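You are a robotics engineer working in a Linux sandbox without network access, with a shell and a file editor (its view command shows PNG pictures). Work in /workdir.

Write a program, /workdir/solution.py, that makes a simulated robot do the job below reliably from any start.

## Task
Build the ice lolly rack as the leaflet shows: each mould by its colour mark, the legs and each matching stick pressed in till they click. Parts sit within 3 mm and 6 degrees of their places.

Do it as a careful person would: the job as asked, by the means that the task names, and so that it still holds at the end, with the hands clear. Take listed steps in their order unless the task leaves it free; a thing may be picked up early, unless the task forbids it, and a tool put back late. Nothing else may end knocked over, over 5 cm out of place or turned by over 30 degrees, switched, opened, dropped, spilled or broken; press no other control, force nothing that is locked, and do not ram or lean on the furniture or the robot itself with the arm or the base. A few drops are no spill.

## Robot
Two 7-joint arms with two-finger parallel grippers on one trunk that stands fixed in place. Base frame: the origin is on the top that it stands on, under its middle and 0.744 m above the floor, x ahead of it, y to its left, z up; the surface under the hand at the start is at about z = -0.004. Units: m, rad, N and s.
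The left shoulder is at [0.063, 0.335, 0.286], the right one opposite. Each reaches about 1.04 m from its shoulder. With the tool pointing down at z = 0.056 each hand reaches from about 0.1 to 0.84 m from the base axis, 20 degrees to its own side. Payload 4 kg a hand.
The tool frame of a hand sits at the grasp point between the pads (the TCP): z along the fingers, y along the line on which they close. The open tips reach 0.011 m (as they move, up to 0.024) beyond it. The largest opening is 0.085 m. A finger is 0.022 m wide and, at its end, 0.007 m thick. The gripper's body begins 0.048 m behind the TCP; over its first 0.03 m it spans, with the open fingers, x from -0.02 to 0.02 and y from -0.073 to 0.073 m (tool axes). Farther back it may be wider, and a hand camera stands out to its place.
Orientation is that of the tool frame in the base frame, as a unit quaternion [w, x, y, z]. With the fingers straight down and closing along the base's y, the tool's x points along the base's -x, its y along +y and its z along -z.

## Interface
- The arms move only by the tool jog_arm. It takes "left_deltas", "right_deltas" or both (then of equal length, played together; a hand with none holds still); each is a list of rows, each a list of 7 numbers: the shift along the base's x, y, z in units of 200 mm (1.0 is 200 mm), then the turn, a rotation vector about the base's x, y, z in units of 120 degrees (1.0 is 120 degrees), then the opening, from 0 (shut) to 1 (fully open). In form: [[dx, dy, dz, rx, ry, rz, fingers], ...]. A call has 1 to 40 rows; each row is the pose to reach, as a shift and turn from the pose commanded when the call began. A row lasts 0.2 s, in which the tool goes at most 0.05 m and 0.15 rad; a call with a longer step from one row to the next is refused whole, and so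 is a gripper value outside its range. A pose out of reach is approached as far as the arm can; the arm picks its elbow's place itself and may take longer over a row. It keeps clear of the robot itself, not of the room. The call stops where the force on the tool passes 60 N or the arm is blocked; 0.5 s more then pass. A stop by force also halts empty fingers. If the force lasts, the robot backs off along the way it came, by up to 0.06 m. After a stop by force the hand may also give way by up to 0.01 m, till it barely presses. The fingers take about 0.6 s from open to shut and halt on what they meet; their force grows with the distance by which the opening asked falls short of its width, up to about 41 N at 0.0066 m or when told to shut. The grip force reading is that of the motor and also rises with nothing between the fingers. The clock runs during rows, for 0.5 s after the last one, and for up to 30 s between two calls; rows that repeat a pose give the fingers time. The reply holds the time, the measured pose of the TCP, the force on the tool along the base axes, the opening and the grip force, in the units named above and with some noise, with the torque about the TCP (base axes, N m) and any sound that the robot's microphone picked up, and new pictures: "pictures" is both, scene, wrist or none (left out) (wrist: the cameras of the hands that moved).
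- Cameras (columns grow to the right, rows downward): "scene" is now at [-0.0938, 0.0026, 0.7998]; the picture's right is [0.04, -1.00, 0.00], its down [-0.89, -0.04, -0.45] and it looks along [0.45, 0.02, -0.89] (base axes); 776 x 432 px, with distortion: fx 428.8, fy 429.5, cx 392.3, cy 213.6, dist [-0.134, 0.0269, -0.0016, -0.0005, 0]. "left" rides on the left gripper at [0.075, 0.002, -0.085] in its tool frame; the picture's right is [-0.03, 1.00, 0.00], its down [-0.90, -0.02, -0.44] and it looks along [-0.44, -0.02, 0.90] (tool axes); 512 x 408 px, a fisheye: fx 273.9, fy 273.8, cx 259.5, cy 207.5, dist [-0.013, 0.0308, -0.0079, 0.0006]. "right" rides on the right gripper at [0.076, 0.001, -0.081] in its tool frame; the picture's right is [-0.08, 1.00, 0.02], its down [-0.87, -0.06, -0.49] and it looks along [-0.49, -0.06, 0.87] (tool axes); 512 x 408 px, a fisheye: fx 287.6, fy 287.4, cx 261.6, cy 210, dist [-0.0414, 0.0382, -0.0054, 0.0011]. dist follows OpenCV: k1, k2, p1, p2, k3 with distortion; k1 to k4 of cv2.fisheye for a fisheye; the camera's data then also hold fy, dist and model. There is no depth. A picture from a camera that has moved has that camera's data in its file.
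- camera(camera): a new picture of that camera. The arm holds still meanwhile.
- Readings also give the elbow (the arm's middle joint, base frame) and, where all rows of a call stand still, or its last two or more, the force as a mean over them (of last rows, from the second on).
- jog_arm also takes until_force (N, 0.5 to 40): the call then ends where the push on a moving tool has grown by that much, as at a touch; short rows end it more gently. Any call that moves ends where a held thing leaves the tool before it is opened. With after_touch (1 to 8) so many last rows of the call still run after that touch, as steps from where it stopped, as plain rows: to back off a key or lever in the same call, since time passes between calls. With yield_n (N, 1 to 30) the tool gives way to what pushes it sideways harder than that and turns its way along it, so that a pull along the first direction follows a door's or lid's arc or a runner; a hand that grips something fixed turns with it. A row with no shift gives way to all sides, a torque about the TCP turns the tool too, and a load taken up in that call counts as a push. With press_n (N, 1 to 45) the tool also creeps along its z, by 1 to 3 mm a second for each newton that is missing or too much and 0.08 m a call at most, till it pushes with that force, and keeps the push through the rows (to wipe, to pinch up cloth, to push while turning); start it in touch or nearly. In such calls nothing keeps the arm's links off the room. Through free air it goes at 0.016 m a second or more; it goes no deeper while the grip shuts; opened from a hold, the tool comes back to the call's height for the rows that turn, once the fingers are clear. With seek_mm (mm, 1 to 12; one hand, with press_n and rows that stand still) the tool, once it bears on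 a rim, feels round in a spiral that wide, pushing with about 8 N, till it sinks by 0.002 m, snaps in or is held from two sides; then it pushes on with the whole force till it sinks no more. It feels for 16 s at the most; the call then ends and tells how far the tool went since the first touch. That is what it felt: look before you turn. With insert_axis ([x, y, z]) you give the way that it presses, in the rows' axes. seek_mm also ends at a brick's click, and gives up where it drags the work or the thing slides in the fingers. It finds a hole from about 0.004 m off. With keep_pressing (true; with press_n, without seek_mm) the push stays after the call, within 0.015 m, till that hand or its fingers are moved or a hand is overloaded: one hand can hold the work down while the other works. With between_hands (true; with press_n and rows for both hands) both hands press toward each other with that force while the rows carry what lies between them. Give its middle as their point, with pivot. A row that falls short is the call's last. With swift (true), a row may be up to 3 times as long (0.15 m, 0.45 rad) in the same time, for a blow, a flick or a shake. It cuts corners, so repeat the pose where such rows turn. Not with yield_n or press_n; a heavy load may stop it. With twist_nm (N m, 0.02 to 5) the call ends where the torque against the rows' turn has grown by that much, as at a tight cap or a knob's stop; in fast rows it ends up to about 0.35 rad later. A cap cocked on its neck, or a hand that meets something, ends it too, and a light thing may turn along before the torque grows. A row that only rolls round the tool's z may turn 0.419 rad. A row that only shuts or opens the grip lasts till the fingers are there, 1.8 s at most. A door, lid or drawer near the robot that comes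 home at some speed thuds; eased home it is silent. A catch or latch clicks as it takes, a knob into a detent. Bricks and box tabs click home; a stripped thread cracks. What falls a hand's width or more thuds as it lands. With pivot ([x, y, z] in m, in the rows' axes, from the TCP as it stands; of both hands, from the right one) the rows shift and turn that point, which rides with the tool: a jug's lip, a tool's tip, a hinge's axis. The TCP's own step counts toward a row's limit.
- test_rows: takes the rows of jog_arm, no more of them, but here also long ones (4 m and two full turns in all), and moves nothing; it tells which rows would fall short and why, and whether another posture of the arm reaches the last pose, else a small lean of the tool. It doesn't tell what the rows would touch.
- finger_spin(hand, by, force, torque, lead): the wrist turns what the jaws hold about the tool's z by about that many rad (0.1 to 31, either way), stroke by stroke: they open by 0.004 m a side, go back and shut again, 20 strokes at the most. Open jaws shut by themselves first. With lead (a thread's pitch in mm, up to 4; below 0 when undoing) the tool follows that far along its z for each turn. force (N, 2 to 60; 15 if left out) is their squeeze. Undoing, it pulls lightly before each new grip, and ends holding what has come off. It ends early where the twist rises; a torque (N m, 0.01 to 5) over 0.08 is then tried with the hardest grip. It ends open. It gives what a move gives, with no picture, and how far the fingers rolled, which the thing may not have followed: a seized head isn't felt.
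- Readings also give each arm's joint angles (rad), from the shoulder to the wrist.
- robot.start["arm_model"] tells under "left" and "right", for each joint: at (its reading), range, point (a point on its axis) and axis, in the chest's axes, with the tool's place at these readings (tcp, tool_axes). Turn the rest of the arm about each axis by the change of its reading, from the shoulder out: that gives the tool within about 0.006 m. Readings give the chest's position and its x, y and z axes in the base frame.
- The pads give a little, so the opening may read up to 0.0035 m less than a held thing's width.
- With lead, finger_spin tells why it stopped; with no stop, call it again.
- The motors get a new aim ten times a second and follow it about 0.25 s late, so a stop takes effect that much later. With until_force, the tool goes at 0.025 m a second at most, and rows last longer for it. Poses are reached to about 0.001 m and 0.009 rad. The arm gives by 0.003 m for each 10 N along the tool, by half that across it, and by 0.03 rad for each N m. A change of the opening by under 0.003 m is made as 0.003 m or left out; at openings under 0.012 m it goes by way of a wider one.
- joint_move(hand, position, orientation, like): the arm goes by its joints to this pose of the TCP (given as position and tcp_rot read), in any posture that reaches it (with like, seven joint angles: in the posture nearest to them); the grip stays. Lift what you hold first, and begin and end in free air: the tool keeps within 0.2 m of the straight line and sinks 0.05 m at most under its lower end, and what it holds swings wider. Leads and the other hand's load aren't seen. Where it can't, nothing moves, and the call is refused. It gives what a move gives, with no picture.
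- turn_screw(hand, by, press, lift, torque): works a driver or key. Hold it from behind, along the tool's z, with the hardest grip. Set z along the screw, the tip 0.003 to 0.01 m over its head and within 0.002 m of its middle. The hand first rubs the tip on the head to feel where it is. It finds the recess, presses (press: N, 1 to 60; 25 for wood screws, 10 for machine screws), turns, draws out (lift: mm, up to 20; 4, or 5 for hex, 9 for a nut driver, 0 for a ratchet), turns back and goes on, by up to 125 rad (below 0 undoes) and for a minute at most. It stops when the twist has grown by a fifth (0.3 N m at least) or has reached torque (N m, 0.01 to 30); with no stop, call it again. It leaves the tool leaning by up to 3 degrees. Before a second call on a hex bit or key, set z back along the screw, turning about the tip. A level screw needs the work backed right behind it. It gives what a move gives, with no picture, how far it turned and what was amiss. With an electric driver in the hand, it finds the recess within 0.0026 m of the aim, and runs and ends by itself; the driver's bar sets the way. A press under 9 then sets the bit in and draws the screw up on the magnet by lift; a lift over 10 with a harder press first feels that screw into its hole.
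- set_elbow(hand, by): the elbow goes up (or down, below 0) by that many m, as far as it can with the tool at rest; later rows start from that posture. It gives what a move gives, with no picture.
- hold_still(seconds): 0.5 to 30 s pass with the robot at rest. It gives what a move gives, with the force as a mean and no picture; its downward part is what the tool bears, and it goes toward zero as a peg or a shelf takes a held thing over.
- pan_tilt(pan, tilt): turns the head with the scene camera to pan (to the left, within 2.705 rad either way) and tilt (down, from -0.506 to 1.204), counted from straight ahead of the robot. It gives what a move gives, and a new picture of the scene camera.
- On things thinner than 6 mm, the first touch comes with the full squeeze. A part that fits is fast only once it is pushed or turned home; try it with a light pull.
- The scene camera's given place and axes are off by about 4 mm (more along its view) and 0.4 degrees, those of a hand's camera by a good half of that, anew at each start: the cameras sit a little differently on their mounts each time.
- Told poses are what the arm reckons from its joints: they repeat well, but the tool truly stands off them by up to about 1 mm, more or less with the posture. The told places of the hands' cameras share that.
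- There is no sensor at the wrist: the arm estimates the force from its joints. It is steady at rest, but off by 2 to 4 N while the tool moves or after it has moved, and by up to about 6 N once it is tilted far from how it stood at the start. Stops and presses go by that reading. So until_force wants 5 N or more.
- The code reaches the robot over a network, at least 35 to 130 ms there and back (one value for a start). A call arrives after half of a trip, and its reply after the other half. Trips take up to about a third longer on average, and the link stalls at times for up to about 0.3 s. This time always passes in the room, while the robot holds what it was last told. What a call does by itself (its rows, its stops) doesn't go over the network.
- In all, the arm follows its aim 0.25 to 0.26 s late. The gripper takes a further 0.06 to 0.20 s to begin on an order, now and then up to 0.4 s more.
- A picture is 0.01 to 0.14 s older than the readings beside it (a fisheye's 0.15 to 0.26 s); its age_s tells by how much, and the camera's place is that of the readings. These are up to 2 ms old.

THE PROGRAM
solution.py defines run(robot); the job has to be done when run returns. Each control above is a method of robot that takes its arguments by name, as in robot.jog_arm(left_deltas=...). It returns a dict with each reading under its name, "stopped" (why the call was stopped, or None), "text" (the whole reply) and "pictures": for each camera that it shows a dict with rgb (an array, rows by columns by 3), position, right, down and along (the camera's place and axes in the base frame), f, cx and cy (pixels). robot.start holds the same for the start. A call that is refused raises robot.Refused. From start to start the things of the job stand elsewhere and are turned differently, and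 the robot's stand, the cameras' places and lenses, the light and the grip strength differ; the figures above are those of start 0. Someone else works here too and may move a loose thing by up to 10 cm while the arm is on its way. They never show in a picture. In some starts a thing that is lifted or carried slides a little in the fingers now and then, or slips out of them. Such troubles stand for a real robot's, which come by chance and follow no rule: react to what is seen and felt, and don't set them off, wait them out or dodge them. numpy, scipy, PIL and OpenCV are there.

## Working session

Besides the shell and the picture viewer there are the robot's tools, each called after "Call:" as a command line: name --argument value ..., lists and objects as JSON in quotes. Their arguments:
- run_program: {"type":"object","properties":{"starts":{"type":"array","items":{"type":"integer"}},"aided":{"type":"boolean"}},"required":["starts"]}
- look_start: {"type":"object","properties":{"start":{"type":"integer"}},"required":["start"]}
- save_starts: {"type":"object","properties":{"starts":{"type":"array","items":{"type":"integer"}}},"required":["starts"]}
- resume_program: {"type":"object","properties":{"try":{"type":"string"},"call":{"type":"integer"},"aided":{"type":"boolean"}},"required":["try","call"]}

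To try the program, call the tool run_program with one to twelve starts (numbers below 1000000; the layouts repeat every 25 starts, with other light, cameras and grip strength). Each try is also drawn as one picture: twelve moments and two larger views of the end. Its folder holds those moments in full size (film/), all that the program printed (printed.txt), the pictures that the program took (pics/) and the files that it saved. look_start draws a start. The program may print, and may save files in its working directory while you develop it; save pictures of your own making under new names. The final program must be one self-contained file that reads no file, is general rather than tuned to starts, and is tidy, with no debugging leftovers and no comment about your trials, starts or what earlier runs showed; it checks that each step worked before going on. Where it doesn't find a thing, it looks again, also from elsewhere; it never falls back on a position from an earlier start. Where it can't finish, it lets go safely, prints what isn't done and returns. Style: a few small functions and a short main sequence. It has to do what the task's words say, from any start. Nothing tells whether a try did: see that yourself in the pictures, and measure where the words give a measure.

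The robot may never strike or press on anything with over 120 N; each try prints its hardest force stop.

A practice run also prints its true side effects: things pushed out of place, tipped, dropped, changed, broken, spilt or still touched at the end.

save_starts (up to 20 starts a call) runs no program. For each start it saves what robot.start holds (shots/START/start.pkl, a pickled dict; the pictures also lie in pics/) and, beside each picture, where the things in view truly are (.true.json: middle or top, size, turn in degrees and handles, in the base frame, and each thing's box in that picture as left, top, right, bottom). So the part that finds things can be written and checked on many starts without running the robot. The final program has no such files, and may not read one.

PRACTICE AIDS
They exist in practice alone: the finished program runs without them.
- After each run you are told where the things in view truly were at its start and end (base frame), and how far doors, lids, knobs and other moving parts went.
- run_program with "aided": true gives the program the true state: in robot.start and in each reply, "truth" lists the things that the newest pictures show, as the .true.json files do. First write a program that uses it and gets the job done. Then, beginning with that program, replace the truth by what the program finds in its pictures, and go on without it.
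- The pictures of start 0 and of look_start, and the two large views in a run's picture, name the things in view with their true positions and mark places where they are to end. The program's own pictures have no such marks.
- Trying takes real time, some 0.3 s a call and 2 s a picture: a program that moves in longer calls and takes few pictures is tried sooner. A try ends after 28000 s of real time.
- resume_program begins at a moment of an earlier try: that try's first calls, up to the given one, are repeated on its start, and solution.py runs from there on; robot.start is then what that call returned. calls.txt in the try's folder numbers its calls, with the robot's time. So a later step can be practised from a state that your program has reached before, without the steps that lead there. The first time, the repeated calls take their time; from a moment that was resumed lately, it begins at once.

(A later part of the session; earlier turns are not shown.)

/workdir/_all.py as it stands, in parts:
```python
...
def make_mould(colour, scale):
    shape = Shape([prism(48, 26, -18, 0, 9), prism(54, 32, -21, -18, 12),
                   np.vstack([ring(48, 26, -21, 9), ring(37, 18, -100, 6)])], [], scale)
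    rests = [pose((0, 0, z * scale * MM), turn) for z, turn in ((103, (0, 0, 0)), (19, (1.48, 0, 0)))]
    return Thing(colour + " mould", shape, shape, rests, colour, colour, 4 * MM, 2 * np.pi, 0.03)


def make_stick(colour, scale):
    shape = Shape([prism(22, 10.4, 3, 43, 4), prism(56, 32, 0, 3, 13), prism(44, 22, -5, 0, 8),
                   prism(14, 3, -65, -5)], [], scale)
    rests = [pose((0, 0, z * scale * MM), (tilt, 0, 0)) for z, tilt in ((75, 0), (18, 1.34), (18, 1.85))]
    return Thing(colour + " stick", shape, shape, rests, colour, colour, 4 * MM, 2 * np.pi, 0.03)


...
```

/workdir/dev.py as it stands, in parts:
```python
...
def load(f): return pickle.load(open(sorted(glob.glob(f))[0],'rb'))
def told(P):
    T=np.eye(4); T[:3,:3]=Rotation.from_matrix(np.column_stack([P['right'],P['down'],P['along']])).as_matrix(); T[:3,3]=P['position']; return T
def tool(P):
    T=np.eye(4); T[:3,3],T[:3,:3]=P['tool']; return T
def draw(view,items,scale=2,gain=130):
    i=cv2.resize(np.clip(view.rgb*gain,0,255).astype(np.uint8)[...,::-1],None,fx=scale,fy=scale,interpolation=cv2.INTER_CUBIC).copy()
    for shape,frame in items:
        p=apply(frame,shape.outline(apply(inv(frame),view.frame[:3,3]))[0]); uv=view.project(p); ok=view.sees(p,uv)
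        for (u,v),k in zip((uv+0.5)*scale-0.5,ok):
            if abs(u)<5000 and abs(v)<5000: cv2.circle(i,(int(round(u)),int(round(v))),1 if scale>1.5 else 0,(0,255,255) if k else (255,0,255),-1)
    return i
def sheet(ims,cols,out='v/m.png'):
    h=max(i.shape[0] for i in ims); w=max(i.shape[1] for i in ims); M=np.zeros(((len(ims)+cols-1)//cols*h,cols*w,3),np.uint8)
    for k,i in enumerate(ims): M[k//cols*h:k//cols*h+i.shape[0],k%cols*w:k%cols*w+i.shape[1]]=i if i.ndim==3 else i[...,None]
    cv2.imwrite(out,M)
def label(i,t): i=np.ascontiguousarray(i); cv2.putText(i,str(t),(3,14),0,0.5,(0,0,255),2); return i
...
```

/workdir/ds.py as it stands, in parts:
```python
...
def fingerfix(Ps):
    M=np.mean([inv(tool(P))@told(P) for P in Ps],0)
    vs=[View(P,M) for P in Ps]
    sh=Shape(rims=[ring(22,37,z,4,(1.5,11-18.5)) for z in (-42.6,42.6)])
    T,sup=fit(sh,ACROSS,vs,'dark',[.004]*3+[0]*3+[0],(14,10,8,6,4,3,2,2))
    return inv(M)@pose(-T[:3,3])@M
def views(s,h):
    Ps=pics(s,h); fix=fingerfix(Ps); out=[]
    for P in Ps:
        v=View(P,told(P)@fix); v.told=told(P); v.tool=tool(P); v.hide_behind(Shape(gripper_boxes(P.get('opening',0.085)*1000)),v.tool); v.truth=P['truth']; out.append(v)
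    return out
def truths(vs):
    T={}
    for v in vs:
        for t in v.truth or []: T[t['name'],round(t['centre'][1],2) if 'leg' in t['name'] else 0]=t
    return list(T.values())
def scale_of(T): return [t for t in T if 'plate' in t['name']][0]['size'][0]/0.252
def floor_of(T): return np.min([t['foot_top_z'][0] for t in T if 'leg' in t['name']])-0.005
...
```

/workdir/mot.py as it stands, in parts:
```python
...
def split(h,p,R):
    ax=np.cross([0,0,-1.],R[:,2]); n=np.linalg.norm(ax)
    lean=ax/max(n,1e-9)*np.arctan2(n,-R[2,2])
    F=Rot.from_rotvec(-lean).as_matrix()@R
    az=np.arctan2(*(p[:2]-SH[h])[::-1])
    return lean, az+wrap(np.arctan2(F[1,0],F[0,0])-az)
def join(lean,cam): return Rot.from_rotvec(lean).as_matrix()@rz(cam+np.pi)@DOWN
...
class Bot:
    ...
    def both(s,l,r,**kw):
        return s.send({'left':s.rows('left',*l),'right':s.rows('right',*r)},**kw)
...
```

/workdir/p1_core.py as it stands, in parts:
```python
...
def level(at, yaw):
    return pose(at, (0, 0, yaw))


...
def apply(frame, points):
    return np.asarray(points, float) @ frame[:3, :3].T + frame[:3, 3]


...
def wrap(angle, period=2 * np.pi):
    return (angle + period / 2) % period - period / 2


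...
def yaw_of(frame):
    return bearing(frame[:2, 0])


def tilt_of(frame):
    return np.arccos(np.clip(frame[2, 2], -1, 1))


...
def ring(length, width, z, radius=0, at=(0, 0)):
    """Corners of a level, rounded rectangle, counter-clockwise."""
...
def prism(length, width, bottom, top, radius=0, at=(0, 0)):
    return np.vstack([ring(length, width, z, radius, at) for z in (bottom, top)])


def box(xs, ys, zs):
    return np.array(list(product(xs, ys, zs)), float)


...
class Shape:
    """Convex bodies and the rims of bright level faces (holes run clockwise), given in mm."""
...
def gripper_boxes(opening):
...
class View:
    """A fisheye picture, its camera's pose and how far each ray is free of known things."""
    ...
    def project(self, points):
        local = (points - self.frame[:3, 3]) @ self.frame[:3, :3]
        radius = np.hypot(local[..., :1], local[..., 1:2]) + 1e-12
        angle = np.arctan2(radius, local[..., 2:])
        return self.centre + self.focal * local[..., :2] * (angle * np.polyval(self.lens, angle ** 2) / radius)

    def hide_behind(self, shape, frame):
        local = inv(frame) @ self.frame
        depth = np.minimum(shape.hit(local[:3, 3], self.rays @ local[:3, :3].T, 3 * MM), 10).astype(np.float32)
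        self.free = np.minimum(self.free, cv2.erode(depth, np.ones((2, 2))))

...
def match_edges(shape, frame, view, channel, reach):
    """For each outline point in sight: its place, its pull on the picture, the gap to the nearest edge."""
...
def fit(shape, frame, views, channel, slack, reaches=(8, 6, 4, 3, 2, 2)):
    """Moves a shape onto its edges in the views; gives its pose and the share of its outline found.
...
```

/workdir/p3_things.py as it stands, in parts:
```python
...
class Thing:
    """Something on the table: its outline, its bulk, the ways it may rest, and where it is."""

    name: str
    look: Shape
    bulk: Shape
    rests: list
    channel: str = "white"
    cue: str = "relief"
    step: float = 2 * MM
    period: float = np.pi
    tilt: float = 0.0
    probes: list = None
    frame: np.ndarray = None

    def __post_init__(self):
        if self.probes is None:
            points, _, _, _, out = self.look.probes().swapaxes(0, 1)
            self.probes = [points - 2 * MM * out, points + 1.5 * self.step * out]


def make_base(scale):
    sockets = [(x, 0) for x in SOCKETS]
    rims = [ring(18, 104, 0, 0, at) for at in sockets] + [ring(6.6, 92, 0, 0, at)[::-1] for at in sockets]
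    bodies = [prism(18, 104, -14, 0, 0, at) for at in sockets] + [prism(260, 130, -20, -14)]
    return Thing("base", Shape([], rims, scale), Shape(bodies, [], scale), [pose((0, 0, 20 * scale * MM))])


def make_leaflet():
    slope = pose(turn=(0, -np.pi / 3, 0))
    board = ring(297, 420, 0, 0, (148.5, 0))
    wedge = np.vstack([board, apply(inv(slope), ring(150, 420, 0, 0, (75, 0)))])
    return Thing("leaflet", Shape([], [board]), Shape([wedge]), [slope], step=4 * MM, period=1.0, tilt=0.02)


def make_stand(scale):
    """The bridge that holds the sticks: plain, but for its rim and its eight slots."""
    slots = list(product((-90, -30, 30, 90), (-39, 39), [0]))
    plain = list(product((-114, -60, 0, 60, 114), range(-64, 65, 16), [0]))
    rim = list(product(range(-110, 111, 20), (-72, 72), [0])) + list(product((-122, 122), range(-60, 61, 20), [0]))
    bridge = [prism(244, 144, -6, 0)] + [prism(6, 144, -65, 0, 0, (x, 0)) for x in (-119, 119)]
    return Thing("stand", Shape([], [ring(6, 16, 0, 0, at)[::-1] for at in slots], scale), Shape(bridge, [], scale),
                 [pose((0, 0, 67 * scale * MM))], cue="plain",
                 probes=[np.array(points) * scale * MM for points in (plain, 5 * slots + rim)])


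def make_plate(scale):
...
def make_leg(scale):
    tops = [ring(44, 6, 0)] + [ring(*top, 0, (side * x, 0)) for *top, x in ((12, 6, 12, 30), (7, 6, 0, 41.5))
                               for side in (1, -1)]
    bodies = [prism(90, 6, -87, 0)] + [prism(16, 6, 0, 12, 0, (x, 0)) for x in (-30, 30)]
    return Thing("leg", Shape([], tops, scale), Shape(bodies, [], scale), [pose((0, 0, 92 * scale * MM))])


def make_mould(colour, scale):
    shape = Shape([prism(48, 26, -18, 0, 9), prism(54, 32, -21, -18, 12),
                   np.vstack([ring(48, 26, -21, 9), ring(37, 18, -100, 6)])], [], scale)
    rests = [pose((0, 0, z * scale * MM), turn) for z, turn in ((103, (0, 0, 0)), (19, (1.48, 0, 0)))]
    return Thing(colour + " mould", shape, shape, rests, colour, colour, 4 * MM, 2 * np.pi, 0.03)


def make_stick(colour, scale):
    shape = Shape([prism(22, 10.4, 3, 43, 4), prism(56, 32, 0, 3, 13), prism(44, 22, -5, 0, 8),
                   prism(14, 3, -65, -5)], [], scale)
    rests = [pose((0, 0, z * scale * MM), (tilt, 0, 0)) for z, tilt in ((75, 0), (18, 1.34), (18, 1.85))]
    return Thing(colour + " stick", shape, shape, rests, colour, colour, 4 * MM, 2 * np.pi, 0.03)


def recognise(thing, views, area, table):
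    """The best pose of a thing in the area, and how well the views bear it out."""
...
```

```bash
cd /workdir && sed -i 's/    probes: list = None/    guesses: int = 4\n    probes: list = None/; s/\[:4\]\]/[:thing.guesses]]/; s/cue="plain",/cue="plain", guesses=1,/' p3_things.py && cat > t9.py <<'E'
from ds import *
ims=[]
for s in map(int,sys.argv[2:]):
    R=views(s,'right'); L=views(s,'left'); TR=truths(R+L); sc=scale_of(TR); z0=floor_of(TR); t0=time.time()
    W=[R[1],R[2],L[1],L[2],R[-2]]; out=[]; things=[]
    def rec(th,vs,area):
        th.frame,sup=recognise(th,vs,area,z0-.002); things.append(th)
        if sup>.2:
            for v in R+L: v.hide_behind(th.bulk,th.frame)
        return th.frame,sup
    y=rec(make_base(sc),W,((.15,.5),(-.4,.3)))[0][1,3]
    rec(make_leaflet(),W+[R[-1]],((.4,.65),(y-.15,y+.15)))
    rec(make_stand(sc),L[1:],((.25,.55),(y+.15,y+.55)))
    rec(make_plate(sc),R[1:],((0,.6),(y-.55,y)))
    for k in (0,1): rec(make_leg(sc),L[1:],((.1,.45),(y+.1,y+.55)))
    E=[];S=[]
    for c in COLOURS:
        T,sup=rec(make_mould(c,sc),R[1:]+[L[2]],((.1,.7),(y-.6,y+.15)))
        t=[t for t in TR if t['name']==c+' mould'][0]; e=np.append((apply(T,[0,0,-.05*sc])-t['centre'])*1000,[wrap(np.degrees(yaw_of(T))-t['yaw']-90,180),np.degrees(tilt_of(T))]); E.append(e); S.append(sup)
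        if norm(e[:2])>2 or abs(e[3])>4: out.append(f'BAD {c} mould {sup:.2f} {e.round(1)}')
    out.append(f'moulds minsup {min(S):.2f} med {np.median(E,0).round(1)}')
    for c in COLOURS:
        T,sup=rec(make_stick(c,sc),L[1:]+R[-2:],((.05,.7),(y,y+.75)))
        t=[t for t in TR if t['name']==c+' stick']
        out.append(f"{c[:3]} {sup:.2f} t{np.degrees(tilt_of(T)):.0f}"+(f"/{t[0]['tilt']} e{norm((apply(T,[0,0,-.011*sc])-t[0]['centre'])[:2])*1000:.1f}" if t else ''))
    print(s,' | '.join(out),f'{time.time()-t0:.0f}s',flush=True)
    ims.append(label(draw(L[6],[(t.look,t.frame) for t in things[-8:]],.75),s))
sheet(ims,4,sys.argv[1])
E
cat > both.sh <<'E'
export OMP_NUM_THREADS=1; (python $1 v/m.png 100 101 102 103 104 105 106 107 108 109 110 > a.txt & python $1 v/m2.png 111 112 113 115 116 118 119 120 121 123 124 > b.txt; wait); cat a.txt b.txt
E
sh both.sh t9.py
```

```text
100 BAD teal mould 0.40 [-0.2  0.6 -2.9  9.2  2.7] | BAD blue mould 0.46 [-0.7  0.4 -0.6 11.9  2. ] | BAD red mould 0.43 [-0.4  1.4  1.  -5.3  0.9] | moulds minsup 0.36 med [-0.3  0.5 -0.9  0.6  0.8] | tea 0.64 t0/0 e1.2 | blu 0.58 t107 | pur 0.62 t0 | pin 0.54 t107 | red 0.61 t1/0 e0.2 | ora 0.55 t77/77 e2.0 | yel 0.43 t107/106 e0.6 | gre 0.64 t0/0 e0.5 38s
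101 BAD teal mould 0.50 [-1.2 -1.3 -1.6 -9.3  2.2] | BAD yellow mould 0.54 [-1.1 -1.  -1.  -7.6  2.3] | moulds minsup 0.38 med [-0.1 -0.2 -1.2 -1.3  1.7] | tea 0.57 t1/0 e1.1 | blu 0.51 t108 | pur 0.54 t106 | pin 0.44 t110 | red 0.51 t0/0 e0.8 | ora 0.53 t1/0 e0.6 | yel 0.43 t106/106 e0.9 | gre 0.59 t0/0 e1.0 34s
102 BAD blue mould 0.43 [ 1.1 -0.3 -0.2 -8.3  2.8] | moulds minsup 0.35 med [-0.3  0.4 -1.9  0.2  1. ] | tea 0.56 t0/0 e0.7 | blu 0.58 t83 | pur 0.59 t107 | pin 0.63 t1 | red 0.58 t0/0 e0.9 | ora 0.59 t1/0 e1.1 | yel 0.70 t107/106 e1.3 | gre 0.57 t1/0 e0.3 33s
103 BAD teal mould 0.33 [-1.4  0.9 -2.   5.8  1.4] | BAD blue mould 0.43 [ 0.3  2.1 -1.1 -1.4  3.6] | BAD red mould 0.27 [-2.2  1.8 -1.5 -9.3  3.8] | BAD yellow mould 0.53 [-0.6  1.5  0.4 -5.7  1.2] | BAD green mould 0.40 [-0.8  4.  -0.1  0.7  3.7] | moulds minsup 0.27 med [-0.8  1.2 -0.2 -1.3  2. ] | tea 0.58 t1/0 e1.1 | blu 0.57 t107/106 e0.8 | pur 0.57 t0/0 e0.1 | pin 0.54 t106 | red 0.61 t1/0 e0.9 | ora 0.54 t1/1 e1.0 | yel 0.49 t108/106 e0.6 | gre 0.63 t0/0 e0.8 34s
104 BAD teal mould 0.29 [-0.8  2.1 -4.5  2.8  3.3] | BAD blue mould 0.45 [ 2.  -1.4  2.3  4.5  0.9] | BAD green mould 0.44 [ 1.   1.2 -0.8  6.4  1.2] | moulds minsup 0.29 med [ 0.2  0.2 -0.7 -0.9  1. ] | tea 0.53 t1/0 e0.6 | blu 0.62 t1 | pur 0.57 t2 | pin 0.51 t0 | red 0.54 t1/0 e1.4 | ora 0.62 t107/106 e0.5 | yel 0.47 t1/0 e0.3 | gre 0.60 t1/0 e1.1 34s
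105 BAD teal mould 0.35 [-0.2 -3.5 -1.5  2.8  5.1] | BAD pink mould 0.48 [ 0.6 -1.3  2.7  5.1  0.2] | BAD orange mould 0.41 [-0.6 -2.1 -3.9 -3.5  3. ] | moulds minsup 0.35 med [-0.1 -1.4 -1.5  0.4  1.5] | tea 0.59 t0/0 e0.3 | blu 0.61 t108/106 e0.8 | pur 0.57 t107 | pin 0.57 t108 | red 0.64 t1/0 e0.5 | ora 0.57 t95/94 e1.0 | yel 0.60 t1/0 e0.5 | gre 0.63 t0/0 e0.1 39s
106 BAD teal mould 0.29 [ 0.  -2.3 -3.7  6.1  2.6] | BAD purple mould 0.37 [ 0.7 -2.6 -4.8 -0.2  1.1] | moulds minsup 0.29 med [ 0.3 -0.2 -0.9 -0.7  1. ] | tea 0.60 t1/0 e1.1 | blu 0.59 t1/0 e0.4 | pur 0.31 t106 | pin 0.48 t1/0 e1.0 | red 0.56 t0/0 e0.3 | ora 0.57 t87/88 e0.4 | yel 0.28 t106/106 e3.3 | gre 0.53 t3/4 e1.0 38s
107 BAD teal mould 0.49 [-1.1 -1.1 -2.5  4.9  2.4] | BAD purple mould 0.39 [-0.3  1.  -1.6 -4.3  1.2] | BAD red mould 0.55 [ 0.1 -0.1 -0.9 -5.9  1.1] | BAD yellow mould 0.44 [-0.9  0.2 -0.2 -5.   0.2] | moulds minsup 0.39 med [-0.2 -0.  -1.5  0.   1.2] | tea 0.64 t1/0 e1.1 | blu 0.63 t1 | pur 0.51 t93 | pin 0.58 t106 | red 0.59 t1/0 e0.3 | ora 0.64 t107/106 e0.3 | yel 0.57 t107/106 e1.4 | gre 0.63 t1/0 e0.9 35s
108 BAD blue mould 0.46 [-1.   0.1 -0.4 -5.1  0.2] | BAD purple mould 0.44 [-0.1 -1.2 -1.5 -4.9  0.2] | BAD yellow mould 0.41 [ 0.4 -2.  -1.   0.2  4.3] | moulds minsup 0.30 med [-0.3  0.1 -0.3  0.3  0.7] | tea 0.45 t107/106 e0.8 | blu 0.63 t1/0 e1.2 | pur 0.61 t0 | pin 0.23 t78 | red 0.61 t0/0 e0.7 | ora 0.53 t0/1 e0.8 | yel 0.54 t108/106 e0.3 | gre 0.59 t1/0 e0.6 38s
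109 BAD teal mould 0.46 [-1.9 -1.  -2.5  2.8  4.3] | BAD pink mould 0.37 [-2.   1.2  0.3 -1.9  0.4] | BAD orange mould 0.42 [-1.   2.8 -0.8  2.6  3. ] | moulds minsup 0.33 med [-0.6  1.  -0.3 -0.8  1.5] | tea 0.56 t1/0 e2.0 | blu 0.55 t110/110 e1.0 | pur 0.59 t0/0 e1.2 | pin 0.49 t107 | red 0.59 t0/0 e0.6 | ora 0.47 t99/98 e1.5 | yel 0.52 t107/106 e2.8 | gre 0.56 t0/0 e1.1 36s
110 BAD teal mould 0.32 [ 0.7 -3.3 -2.3 -2.   2.6] | BAD blue mould 0.29 [ 2.1  0.  -1.2  1.2  1.8] | BAD red mould 0.44 [ 1.2 -2.   0.7 -3.1  3.5] | BAD yellow mould 0.44 [ 0.6 -5.5 -6.5  2.4  1.9] | BAD green mould 0.39 [-0.1 -2.  -2.9  7.   1.8] | moulds minsup 0.29 med [ 0.9 -1.8 -2.7  1.5  1.8] | tea 0.34 t1/0 e0.8 | blu 0.35 t0 | pur 0.33 t1 | pin 0.40 t109 | red 0.33 t1/0 e1.4 | ora 0.41 t1/0 e1.6 | yel 0.28 t0/0 e0.8 | gre 0.30 t0/0 e1.2 34s
111 BAD teal mould 0.49 [ 0.8 -2.4 -3.5 -1.5  2.3] | BAD blue mould 0.42 [ 1.6 -1.6 -2.2 -0.6  2.6] | BAD yellow mould 0.50 [ 1.8  1.3 -0.5 -0.3  2.1] | moulds minsup 0.37 med [ 1.3  0.  -1.3 -0.1  2. ] | tea 0.56 t0/0 e0.6 | blu 0.56 t107/106 e0.7 | pur 0.58 t1 | pin 0.49 t3 | red 0.62 t0/0 e0.5 | ora 0.46 t1/1 e1.1 | yel 0.59 t107/106 e1.5 | gre 0.58 t1/0 e1.3 34s
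112 BAD orange mould 0.43 [ 1.1 -2.  -3.9 -2.   1.8] | moulds minsup 0.34 med [ 0.7 -0.8 -1.7 -0.3  1. ] | tea 0.55 t1/0 e0.9 | blu 0.60 t1/0 e0.6 | pur 0.58 t1/0 e0.5 | pin 0.51 t107 | red 0.55 t1/0 e0.5 | ora 0.55 t2/3 e1.2 | yel 0.49 t1/0 e0.1 | gre 0.59 t1/0 e0.5 34s
113 BAD teal mould 0.37 [ 0.3 -1.3 -4.1  6.9  1. ] | BAD blue mould 0.33 [ 0.7 -2.6 -3.7 -1.1  2.7] | BAD green mould 0.47 [0.6 0.1 0.2 5.8 1.1] | moulds minsup 0.33 med [ 1.  -0.7 -2.2  3.1  1.1] | tea 0.57 t82/83 e0.2 | blu 0.58 t105/106 e1.5 | pur 0.62 t1/0 e0.2 | pin 0.51 t108/106 e1.1 | red 0.60 t2/0 e0.2 | ora 0.49 t2/3 e1.7 | yel 0.46 t108/108 e1.1 | gre 0.67 t0/0 e0.6 36s
115 BAD red mould 0.47 [-1.8  1.5 -1.   2.2  0.7] | BAD yellow mould 0.48 [-1.1  2.9 -0.8  3.7  1.4] | moulds minsup 0.33 med [-0.8  1.2 -1.1  0.2  0.8] | tea 0.61 t0/0 e0.2 | blu 0.59 t104/106 e1.0 | pur 0.62 t1/0 e0.9 | pin 0.49 t105 | red 0.55 t1/0 e0.2 | ora 0.59 t107/106 e1.1 | yel 0.51 t107/106 e1.9 | gre 0.62 t0/0 e0.7 33s
116 BAD red mould 0.36 [ 0.3 -2.  -3.3 -1.2  3.1] | moulds minsup 0.31 med [ 0.1 -0.5 -3.7 -0.8  2. ] | tea 0.46 t2/0 e1.8 | blu 0.51 t106/106 e0.8 | pur 0.57 t106 | pin 0.46 t106 | red 0.57 t0/0 e0.3 | ora 0.48 t106/106 e1.4 | yel 0.49 t107/107 e1.9 | gre 0.51 t1/0 e0.9 33s
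118 moulds minsup 0.39 med [-0.3 -0.5 -0.7  0.3  1.1] | tea 0.65 t1/0 e0.8 | blu 0.57 t107 | pur 0.58 t106 | pin 0.56 t1 | red 0.54 t0/0 e0.4 | ora 0.57 t108/106 e0.5 | yel 0.57 t107/106 e0.8 | gre 0.61 t0/0 e0.6 35s
119 BAD teal mould 0.25 [-0.3 -4.3 -5.8  0.5  4.8] | moulds minsup 0.25 med [ 0.4  0.5 -1.  -0.8  1.7] | tea 0.52 t3/4 e1.5 | blu 0.50 t2/4 e1.3 | pur 0.47 t106 | pin 0.47 t106/106 e0.7 | red 0.58 t0/0 e1.2 | ora 0.50 t1/0 e1.7 | yel 0.50 t107/106 e1.6 | gre 0.54 t1/0 e1.1 38s
120 moulds minsup 0.30 med [-0.2 -0.7 -1.6  1.1  1.2] | tea 0.59 t82/85 e0.4 | blu 0.54 t107/106 e0.3 | pur 0.58 t83/85 e0.1 | pin 0.50 t104 | red 0.58 t0/0 e1.3 | ora 0.67 t1/0 e1.1 | yel 0.66 t107/106 e0.4 | gre 0.47 t1/0 e1.3 36s
121 BAD teal mould 0.31 [ 1.1 -3.2 -2.2 -5.2  5.3] | BAD blue mould 0.36 [ 0.8 -0.9  0.3 -6.5  1.6] | moulds minsup 0.31 med [ 1.  -0.5 -0.1 -0.9  1. ] | tea 0.63 t1/0 e0.7 | blu 0.55 t1/0 e0.9 | pur 0.54 t108/108 e0.2 | pin 0.40 t109 | red 0.62 t0/0 e0.2 | ora 0.50 t0/0 e1.4 | yel 0.65 t1/0 e1.0 | gre 0.59 t0/0 e0.6 37s
123 BAD teal mould 0.40 [ 1.2 -1.4 -3.7  6.   2.4] | moulds minsup 0.40 med [ 0.9 -0.2 -1.6  0.6  1. ] | tea 0.45 t1/0 e0.7 | blu 0.51 t106 | pur 0.55 t1 | pin 0.41 t78 | red 0.44 t1/0 e1.0 | ora 0.47 t2/0 e2.6 | yel 0.40 t1/0 e0.1 | gre 0.45 t1/0 e1.7 36s
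124 BAD teal mould 0.44 [ -0.1  -4.2   0.5 -27.5   2.9] | BAD yellow mould 0.55 [ 1.  -3.5 -3.8 -3.5  1.7] | moulds minsup 0.34 med [ 0.1 -0.4 -1.1 -0.2  1.4] | tea 0.51 t1/0 e0.4 | blu 0.59 t1/0 e1.0 | pur 0.50 t108/106 e1.3 | pin 0.46 t107 | red 0.61 t1/0 e0.1 | ora 0.50 t106/106 e1.6 | yel 0.59 t1/0 e0.7 | gre 0.53 t1/0 e1.1 39s
```

```bash
cd /workdir
cat > t10.py <<'E'
from ds import *
ims=[]
def V(P):
    v=View(P,told(P)); v.hide_behind(Shape(gripper_boxes(P.get('opening',0.085)*1000)),tool(P)); return v
for f,name,sc in (('009_start0/p021*','green mould',1.072),('009_start0/p022*','green mould',1.072),('009_start0/p023*','green mould',1.072),('010_start108/p001*','green mould',1.0516),('009_start0/p005*','red stick',1.072),('009_start0/p006*','red stick',1.072),('009_start0/p007*','red stick',1.072),('010_start108/p008*','orange stick',1.0516)):
    P=load('runs/'+f); v=V(P); t=[t for t in P['truth'] if t['name']==name][0]; c,k=name.split()
    th=(make_mould if k=='mould' else make_stick)(c,sc)
    T=level(np.array(t['centre'])+[0,0,(.05 if k=='mould' else .011)*sc],np.radians(t['yaw']+90))
    T,sup=fit(th.look,T,[v],c,(.003,.003,.003,.01,.01,.01,0),(12,8,6,4,3,2))
    i=draw(v,[(th.look,T)],3,200); u=(v.project(apply(T,[0,0,-.04 if k=='mould' else 0]))*3).astype(int); i=np.pad(i,((300,300),(300,300),(0,0)))
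    ims.append(label(i[u[1]+50:u[1]+550,u[0]+110:u[0]+490],f'{sup:.2f}'))
sheet(ims,4)
E
python t10.py
```

```text
(no output)
```

View /workdir/v/m.png

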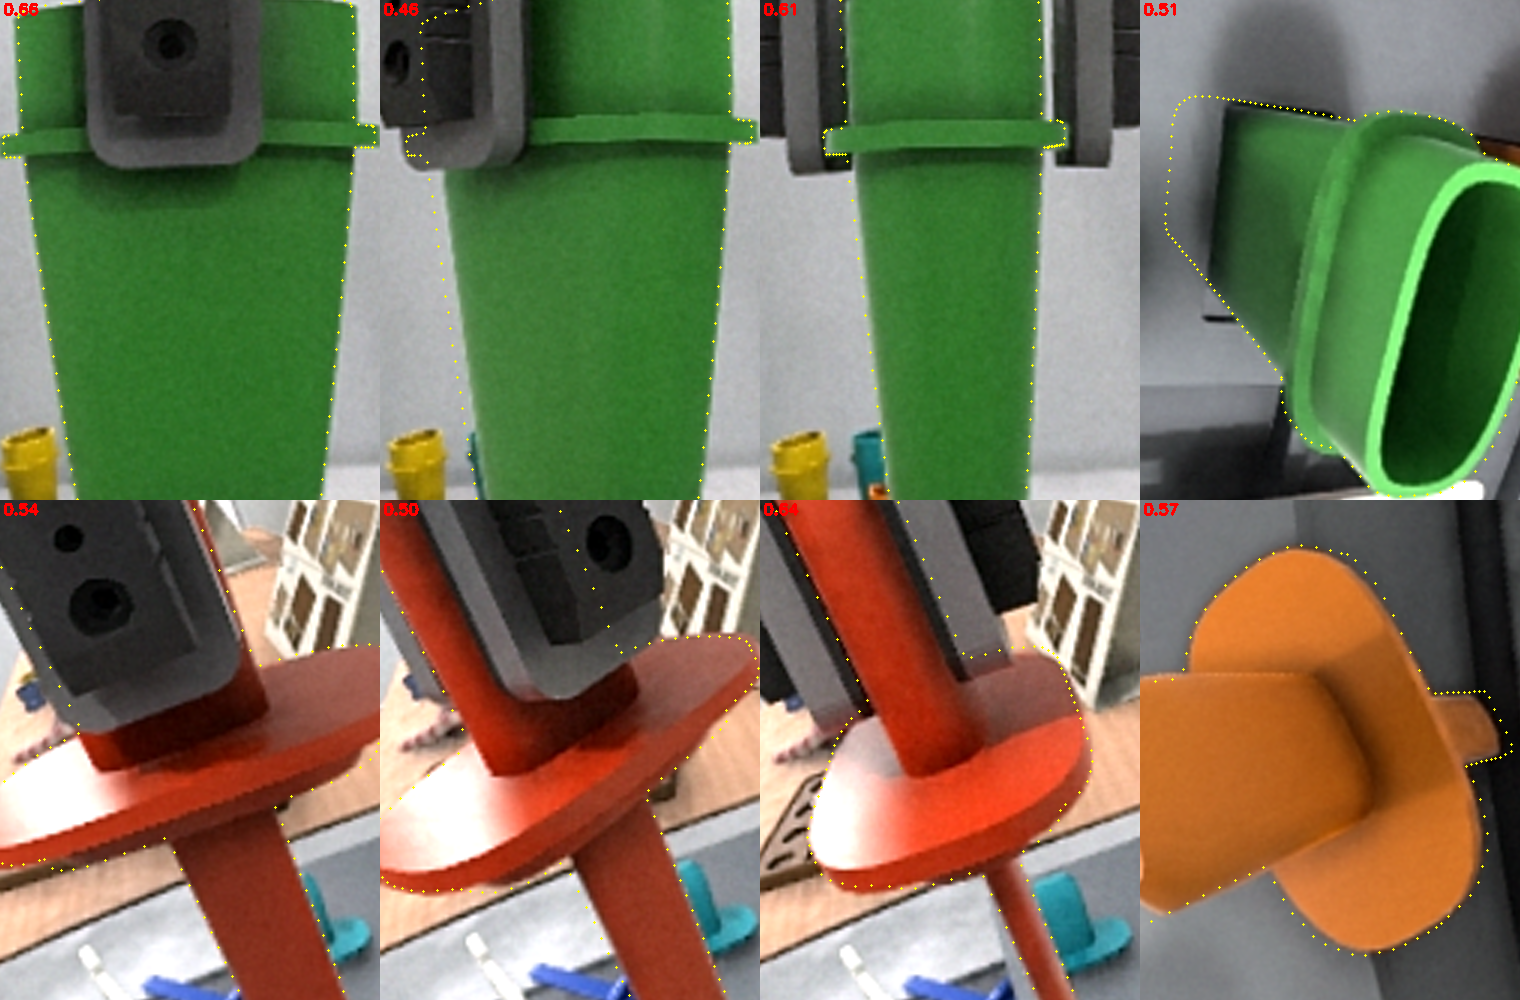

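```bash
cd /workdir && python - <<'E'
s=open('p1_core.py').read()
s=s.replace('''def box(xs''','''POWER=3
def oval(length, width, *heights):
    """Corners of a level, squarish ellipse at each of the heights."""
    angles = np.linspace(0, 2 * np.pi, 20, endpoint=False)
    circle = np.column_stack([np.cos(angles), np.sin(angles)])
    corners = circle / norm(circle, POWER, axis=1, keepdims=True) * (length / 2, width / 2)
    return np.array([(x, y, z) for z in heights for x, y in corners])


def box(xs''')
open('p1_core.py','w').write(s)
s=open('p3_things.py').read()
s=s.replace('''[prism(48, 26, -18, 0, 9), prism(54, 32, -21, -18, 12),
                   np.vstack([ring(48, 26, -21, 9), ring(37, 18, -100, 6)])]''','''[oval(48, 26, -18, 0), oval(54, 32, -21, -18),
                   np.vstack([oval(48, 26, -21), oval(37, 18, -100)])]''')
s=s.replace('''[prism(22, 10.4, 3, 43, 4), prism(56, 32, 0, 3, 13), prism(44, 22, -5, 0, 8),
                   prism(14, 3, -65, -5)], [], scale)''','''[oval(22, 10.4, 3, 43), oval(56, 32, 0, 3), oval(44, 22, -5, 0), prism(14, 3, -65, -5)], [], scale)''')
open('p3_things.py','w').write(s)
E
cat > t11.py <<'E'
from ds import *
import _all
from scipy.optimize import least_squares
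def V(P):
    v=View(P,told(P)); v.hide_behind(Shape(gripper_boxes(P.get('opening',0.085)*1000)),tool(P)); return v
def mould(a,sc): _all.POWER=a[0]; return Shape([np.vstack([oval(a[1],a[2],-18),oval(a[9],a[10],0)]),oval(a[3],a[4],-21,-18),np.vstack([oval(a[5],a[6],-21),oval(a[7],a[8],-100)])],[],sc)
def stick(a,sc): _all.POWER=a[0]; return Shape([np.vstack([oval(a[1],a[2],3,38),oval(a[9],a[10],a[11])]),oval(a[3],a[4],0,3),oval(a[5],a[6],-5,0),np.vstack([prism(a[7],3,-60,-5),ring(a[8],3,-a[12])])],[],sc)
for kind,mk,a0 in (('mould',mould,[3,48,26,54,32,48,26,37,18,48,26]),('stick',stick,[3,22,10.4,56,32,44,22,14,8,20,9,43,65])):
    data=[]
    for s in (101,103,106,108,111,116,118):
        vs=views(s,'right' if kind=='mould' else 'left'); TR=truths(vs); sc=[t for t in TR if kind in t['name']][0]['size'][2]/(.1 if kind=='mould' else .108)
        Lf=make_leaflet(); 
        for t in TR:
            if kind not in t['name']: continue
            c=t['name'].split()[0]; th=(make_mould if kind=='mould' else make_stick)(c,sc); x,y,_=t['centre']
            if kind=='stick' and t['tilt']<50 and c not in('red','green'): continue
            if kind=='mould' and c not in ('blue','yellow','green'): continue
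            near=[v for v in vs if norm(v.frame[:3,3]-t['centre'])<.36]
            if len(near)<2: continue
            T,sup=recognise(th,near,((x-.02,x+.02),(y-.02,y+.02)),-.004)
            if sup>.35: data.append((T,near,c,sc))
    a=np.array(a0,float)
    def score(a): return np.mean([fit(mk(a,sc),T,vs,c,(.002,.002,.002,.02,.02,.05,0),(2,2))[1] for T,vs,c,sc in data])
    def cost(a):
        tot=[]
        for T,vs,c,sc in data:
            sh=mk(a,sc); g=np.concatenate([match_edges(sh,T,v,c,2)[2] for v in vs]); tot.append(np.exp(-(g/.8)**2).mean())
        return np.mean(tot)
    print(kind,len(data),cost(a))
    for it in range(2):
        data=[(fit(mk(a,sc),T,vs,c,(.002,.002,.002,.02,.02,.05,0),(2,2))[0],vs,c,sc) for T,vs,c,sc in data]
        for k in range(len(a)):
            ds_=np.array([-2,-1,0,1,2])*(.2 if k==0 else .6); cs=[cost(a+np.eye(len(a))[k]*d) for d in ds_]; a[k]+=ds_[np.argmax(cs)]
        print(a,max(cs),flush=True)
E
time python t11.py
```

```text
mould 19 0.44171368532835587
[ 3.2 49.2 24.8 54.  32.  48.6 25.4 36.4 18.  48.6 26. ] 0.4485453881155998
[ 3.2 50.4 24.8 54.  32.  49.2 26.  35.2 18.  48.6 26.6] 0.4556901418969328
stick 27 0.3547031418979554
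[ 3.4 23.2 11.6 57.2 33.2 43.4 23.2 15.2  8.6 20.6 10.2 43.  64.4] 0.47119261652946065
[ 3.4 24.4 12.2 57.2 33.2 42.2 24.4 15.8  8.6 20.  10.2 43.  64.4] 0.493030746694237
real	2m3.122s
user	2m2.086s
sys	0m0.613s
```

```bash
cd /workdir
python - <<'E'
import pickle,numpy as np
for s in (0,7,13):
    d=pickle.load(open(f'/workdir/shots/{s}/start.pkl','rb'))
    if s==0: print(d['arm_model']); print([k for k in d])
    m=d['arm_model']; print(d['chest position'],d['chest axes'],[m[h]['joints'][1]['point'] for h in ('left','right')] if 'joints' in m['left'] else '')
for s in range(25):
    d=pickle.load(open(f'/workdir/shots/{s}/start.pkl','rb')); print(s,d['left_position'],d['right_position'],d['left_joint angles'][6],d['right_joint angles'][6],d['right_elbow'])
E
```

```text
{'left': {'at': [0.49393, 0.50859, -0.22218, 1.42454, 0.11397, 1.22156, 2.41449], 'range': [[-3.05433, 3.05433], [-2.19911, 2.19911], [-3.05433, 3.05433], [0.03491, 2.53073], [-3.05433, 3.05433], [-2.04204, 2.04204], [-3.05433, 3.05433]], 'point': [[0.06, 0.33, -0.1283], [0.0625, 0.3347, 0.0], [0.1558, 0.2918, 0.1838], [0.2419, 0.2383, 0.3682], [0.3841, 0.1031, 0.2975], [0.4582, 0.0367, 0.2612], [0.458, 0.0366, 0.0938]], 'axis': [[0.0, 0.0, -1.0], [0.4741, 0.8805, 0.0], [0.4287, -0.2308, 0.8735], [0.632, 0.7675, -0.1073], [0.7012, -0.6253, -0.3425], [0.6654, 0.7465, -0.0005], [-0.0007, -0.0001, -1.0]], 'slides': [False, False, False, False, False, False, False], 'tcp': [0.4579, 0.0366, -0.0483], 'tool_axes': [[-1.0, 0.0009, 0.0007], [0.0009, 1.0, -0.0001], [-0.0007, -0.0001, -1.0]]}, 'right': {'at': [-0.80372, 0.57334, -1.457, 1.54217, 0.56898, 1.53292, 2.48465], 'range': [[-3.05433, 3.05433], [-2.19911, 2.19911], [-3.05433, 3.05433], [0.03491, 2.53073], [-3.05433, 3.05433], [-2.04204, 2.04204], [-3.05433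, 3.05433]], 'point': [[0.06, -0.33, -0.1283], [0.0561, -0.3337, 0.0], [0.1307, -0.4203, 0.1768], [0.2068, -0.4981, 0.357], [0.3687, -0.3668, 0.3526], [0.4525, -0.3021, 0.3486], [0.4523, -0.3018, 0.1811]], 'axis': [[0.0, 0.0, 1.0], [0.7199, 0.694, 0.0], [-0.3765, 0.3905, -0.8401], [-0.4975, 0.6798, 0.5389], [-0.792, -0.6094, 0.0376], [-0.6098, 0.7926, 0.0006], [0.0001, -0.0007, 1.0]], 'slides': [False, False, False, False, False, False, False], 'tcp': [0.4523, -0.3017, 0.0391], 'tool_axes': [[-1.0, 0.0011, 0.0001], [0.0011, 1.0, 0.0007], [-0.0001, 0.0007, -1.0]]}}
['stopped', 'text', 'clock', 'left_position', 'left_tcp_rot', 'left_ft_force', 'left_wrist_torque', 'left_opening', 'left_grip_force', 'left_joint angles', 'left_elbow', 'right_position', 'right_tcp_rot', 'right_ft_force', 'right_wrist_torque', 'right_opening', 'right_grip_force', 'right_joint angles', 'right_elbow', 'chest position', 'chest axes', 'head pan, tilt', 'pictures', 'arm_model']
[-0.0, 0.0001, 0.2858] [[1.0, 0.0001, 0.0], [-0.0001, 1.0, 0.0], [0.0, 0.0, 1.0]] 
[0.0001, 0.0001, 0.2858] [[1.0, -0.0001, 0.0], [0.0001, 1.0, 0.0], [0.0, 0.0, 1.0]] 
[0.0001, 0.0, 0.2859] [[1.0, 0.0, 0.0], [0.0, 1.0, 0.0], [0.0, 0.0, 1.0]] 
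0 [0.4581, 0.0365, 0.2376] [0.4525, -0.3018, 0.3247] 2.414 2.485 [0.2069, -0.4979, 0.643]
1 [0.4175, 0.3486, 0.2992] [0.3757, -0.0207, 0.3111] 2.433 2.349 [0.1643, -0.2452, 0.684]
2 [0.4541, -0.076, 0.338] [0.4778, -0.5811, 0.254] 2.342 -2.412 [0.25, -0.3862, 0.6571]
3 [0.3586, 0.2872, 0.3391] [0.5358, -0.0926, 0.2475] 2.489 2.463 [0.301, -0.2891, 0.628]
4 [0.5423, -0.0414, 0.28] [0.5083, -0.5079, 0.2517] 2.281 -2.466 [0.2691, -0.3251, 0.651]
5 [0.5423, 0.0367, 0.3337] [0.4983, -0.4826, 0.2415] 2.499 -2.48 [0.2603, -0.305, 0.6551]
6 [0.429, 0.3335, 0.2914] [0.4354, -0.1476, 0.3261] 2.506 2.471 [0.1959, -0.346, 0.6838]
7 [0.3699, 0.691, 0.2821] [0.4301, -0.1628, 0.2785] -2.115 2.44 [0.204, -0.362, 0.6801]
8 [0.2891, 0.7339, 0.3] [0.5368, -0.0847, 0.2948] -2.08 2.477 [0.294, -0.2821, 0.6322]
9 [0.4713, 0.2703, 0.2382] [0.4424, -0.1241, 0.2486] 2.71 2.405 [0.2301, -0.3259, 0.671]
10 [0.3748, -0.0292, 0.2438] [0.4158, -0.4694, 0.2621] 2.121 -2.414 [0.1911, -0.2782, 0.6819]
11 [0.4675, 0.4185, 0.2692] [0.5366, -0.0875, 0.2904] -2.525 2.48 [0.2938, -0.2848, 0.633]
12 [0.4768, 0.4077, 0.2964] [0.5363, -0.0871, 0.276] -2.569 2.473 [0.2959, -0.2849, 0.6309]
13 [0.5352, -0.0941, 0.2664] [0.1677, -0.6622, 0.2497] 2.419 -1.822 [0.092, -0.392, 0.7012]
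14 [0.454, 0.3003, 0.3123] [0.4523, -0.0844, 0.2824] 2.26 2.402 [0.2309, -0.295, 0.6691]
15 [0.4629, 0.2847, 0.2856] [0.4436, -0.1203, 0.3124] 2.88 2.421 [0.2149, -0.329, 0.6772]
16 [0.4416, 0.4453, 0.2396] [0.4561, -0.0595, 0.2611] -2.323 2.396 [0.2389, -0.2678, 0.661]
17 [0.3855, 0.251, 0.3298] [0.4422, -0.1273, 0.2524] 2.002 2.409 [0.2269, -0.3291, 0.672]
18 [0.4857, 0.2438, 0.3293] [0.448, -0.104, 0.3122] 2.628 2.435 [0.217, -0.3101, 0.6759]
19 [0.3881, 0.3812, 0.3335] [0.3746, -0.0333, 0.292] 2.536 2.354 [0.1659, -0.2531, 0.6858]
20 [0.5436, -0.0055, 0.3053] [0.2086, -0.7818, 0.2527] 2.482 -1.674 [0.1709, -0.485, 0.6609]
21 [0.5435, 0.0125, 0.3023] [0.5112, -0.4866, 0.2965] 2.447 -2.447 [0.267, -0.292, 0.6498]
22 [0.4466, 0.4229, 0.3133] [0.374, -0.0445, 0.3453] -2.726 2.368 [0.1539, -0.268, 0.6911]
23 [0.4481, 0.1036, 0.2972] [0.3623, -0.283, 0.3413] 2.429 2.306 [0.156, -0.5201, 0.649]
24 [0.3736, -0.0442, 0.2712] [0.3769, -0.5879, 0.3231] 2.264 -2.386 [0.1481, -0.3809, 0.6941]
```

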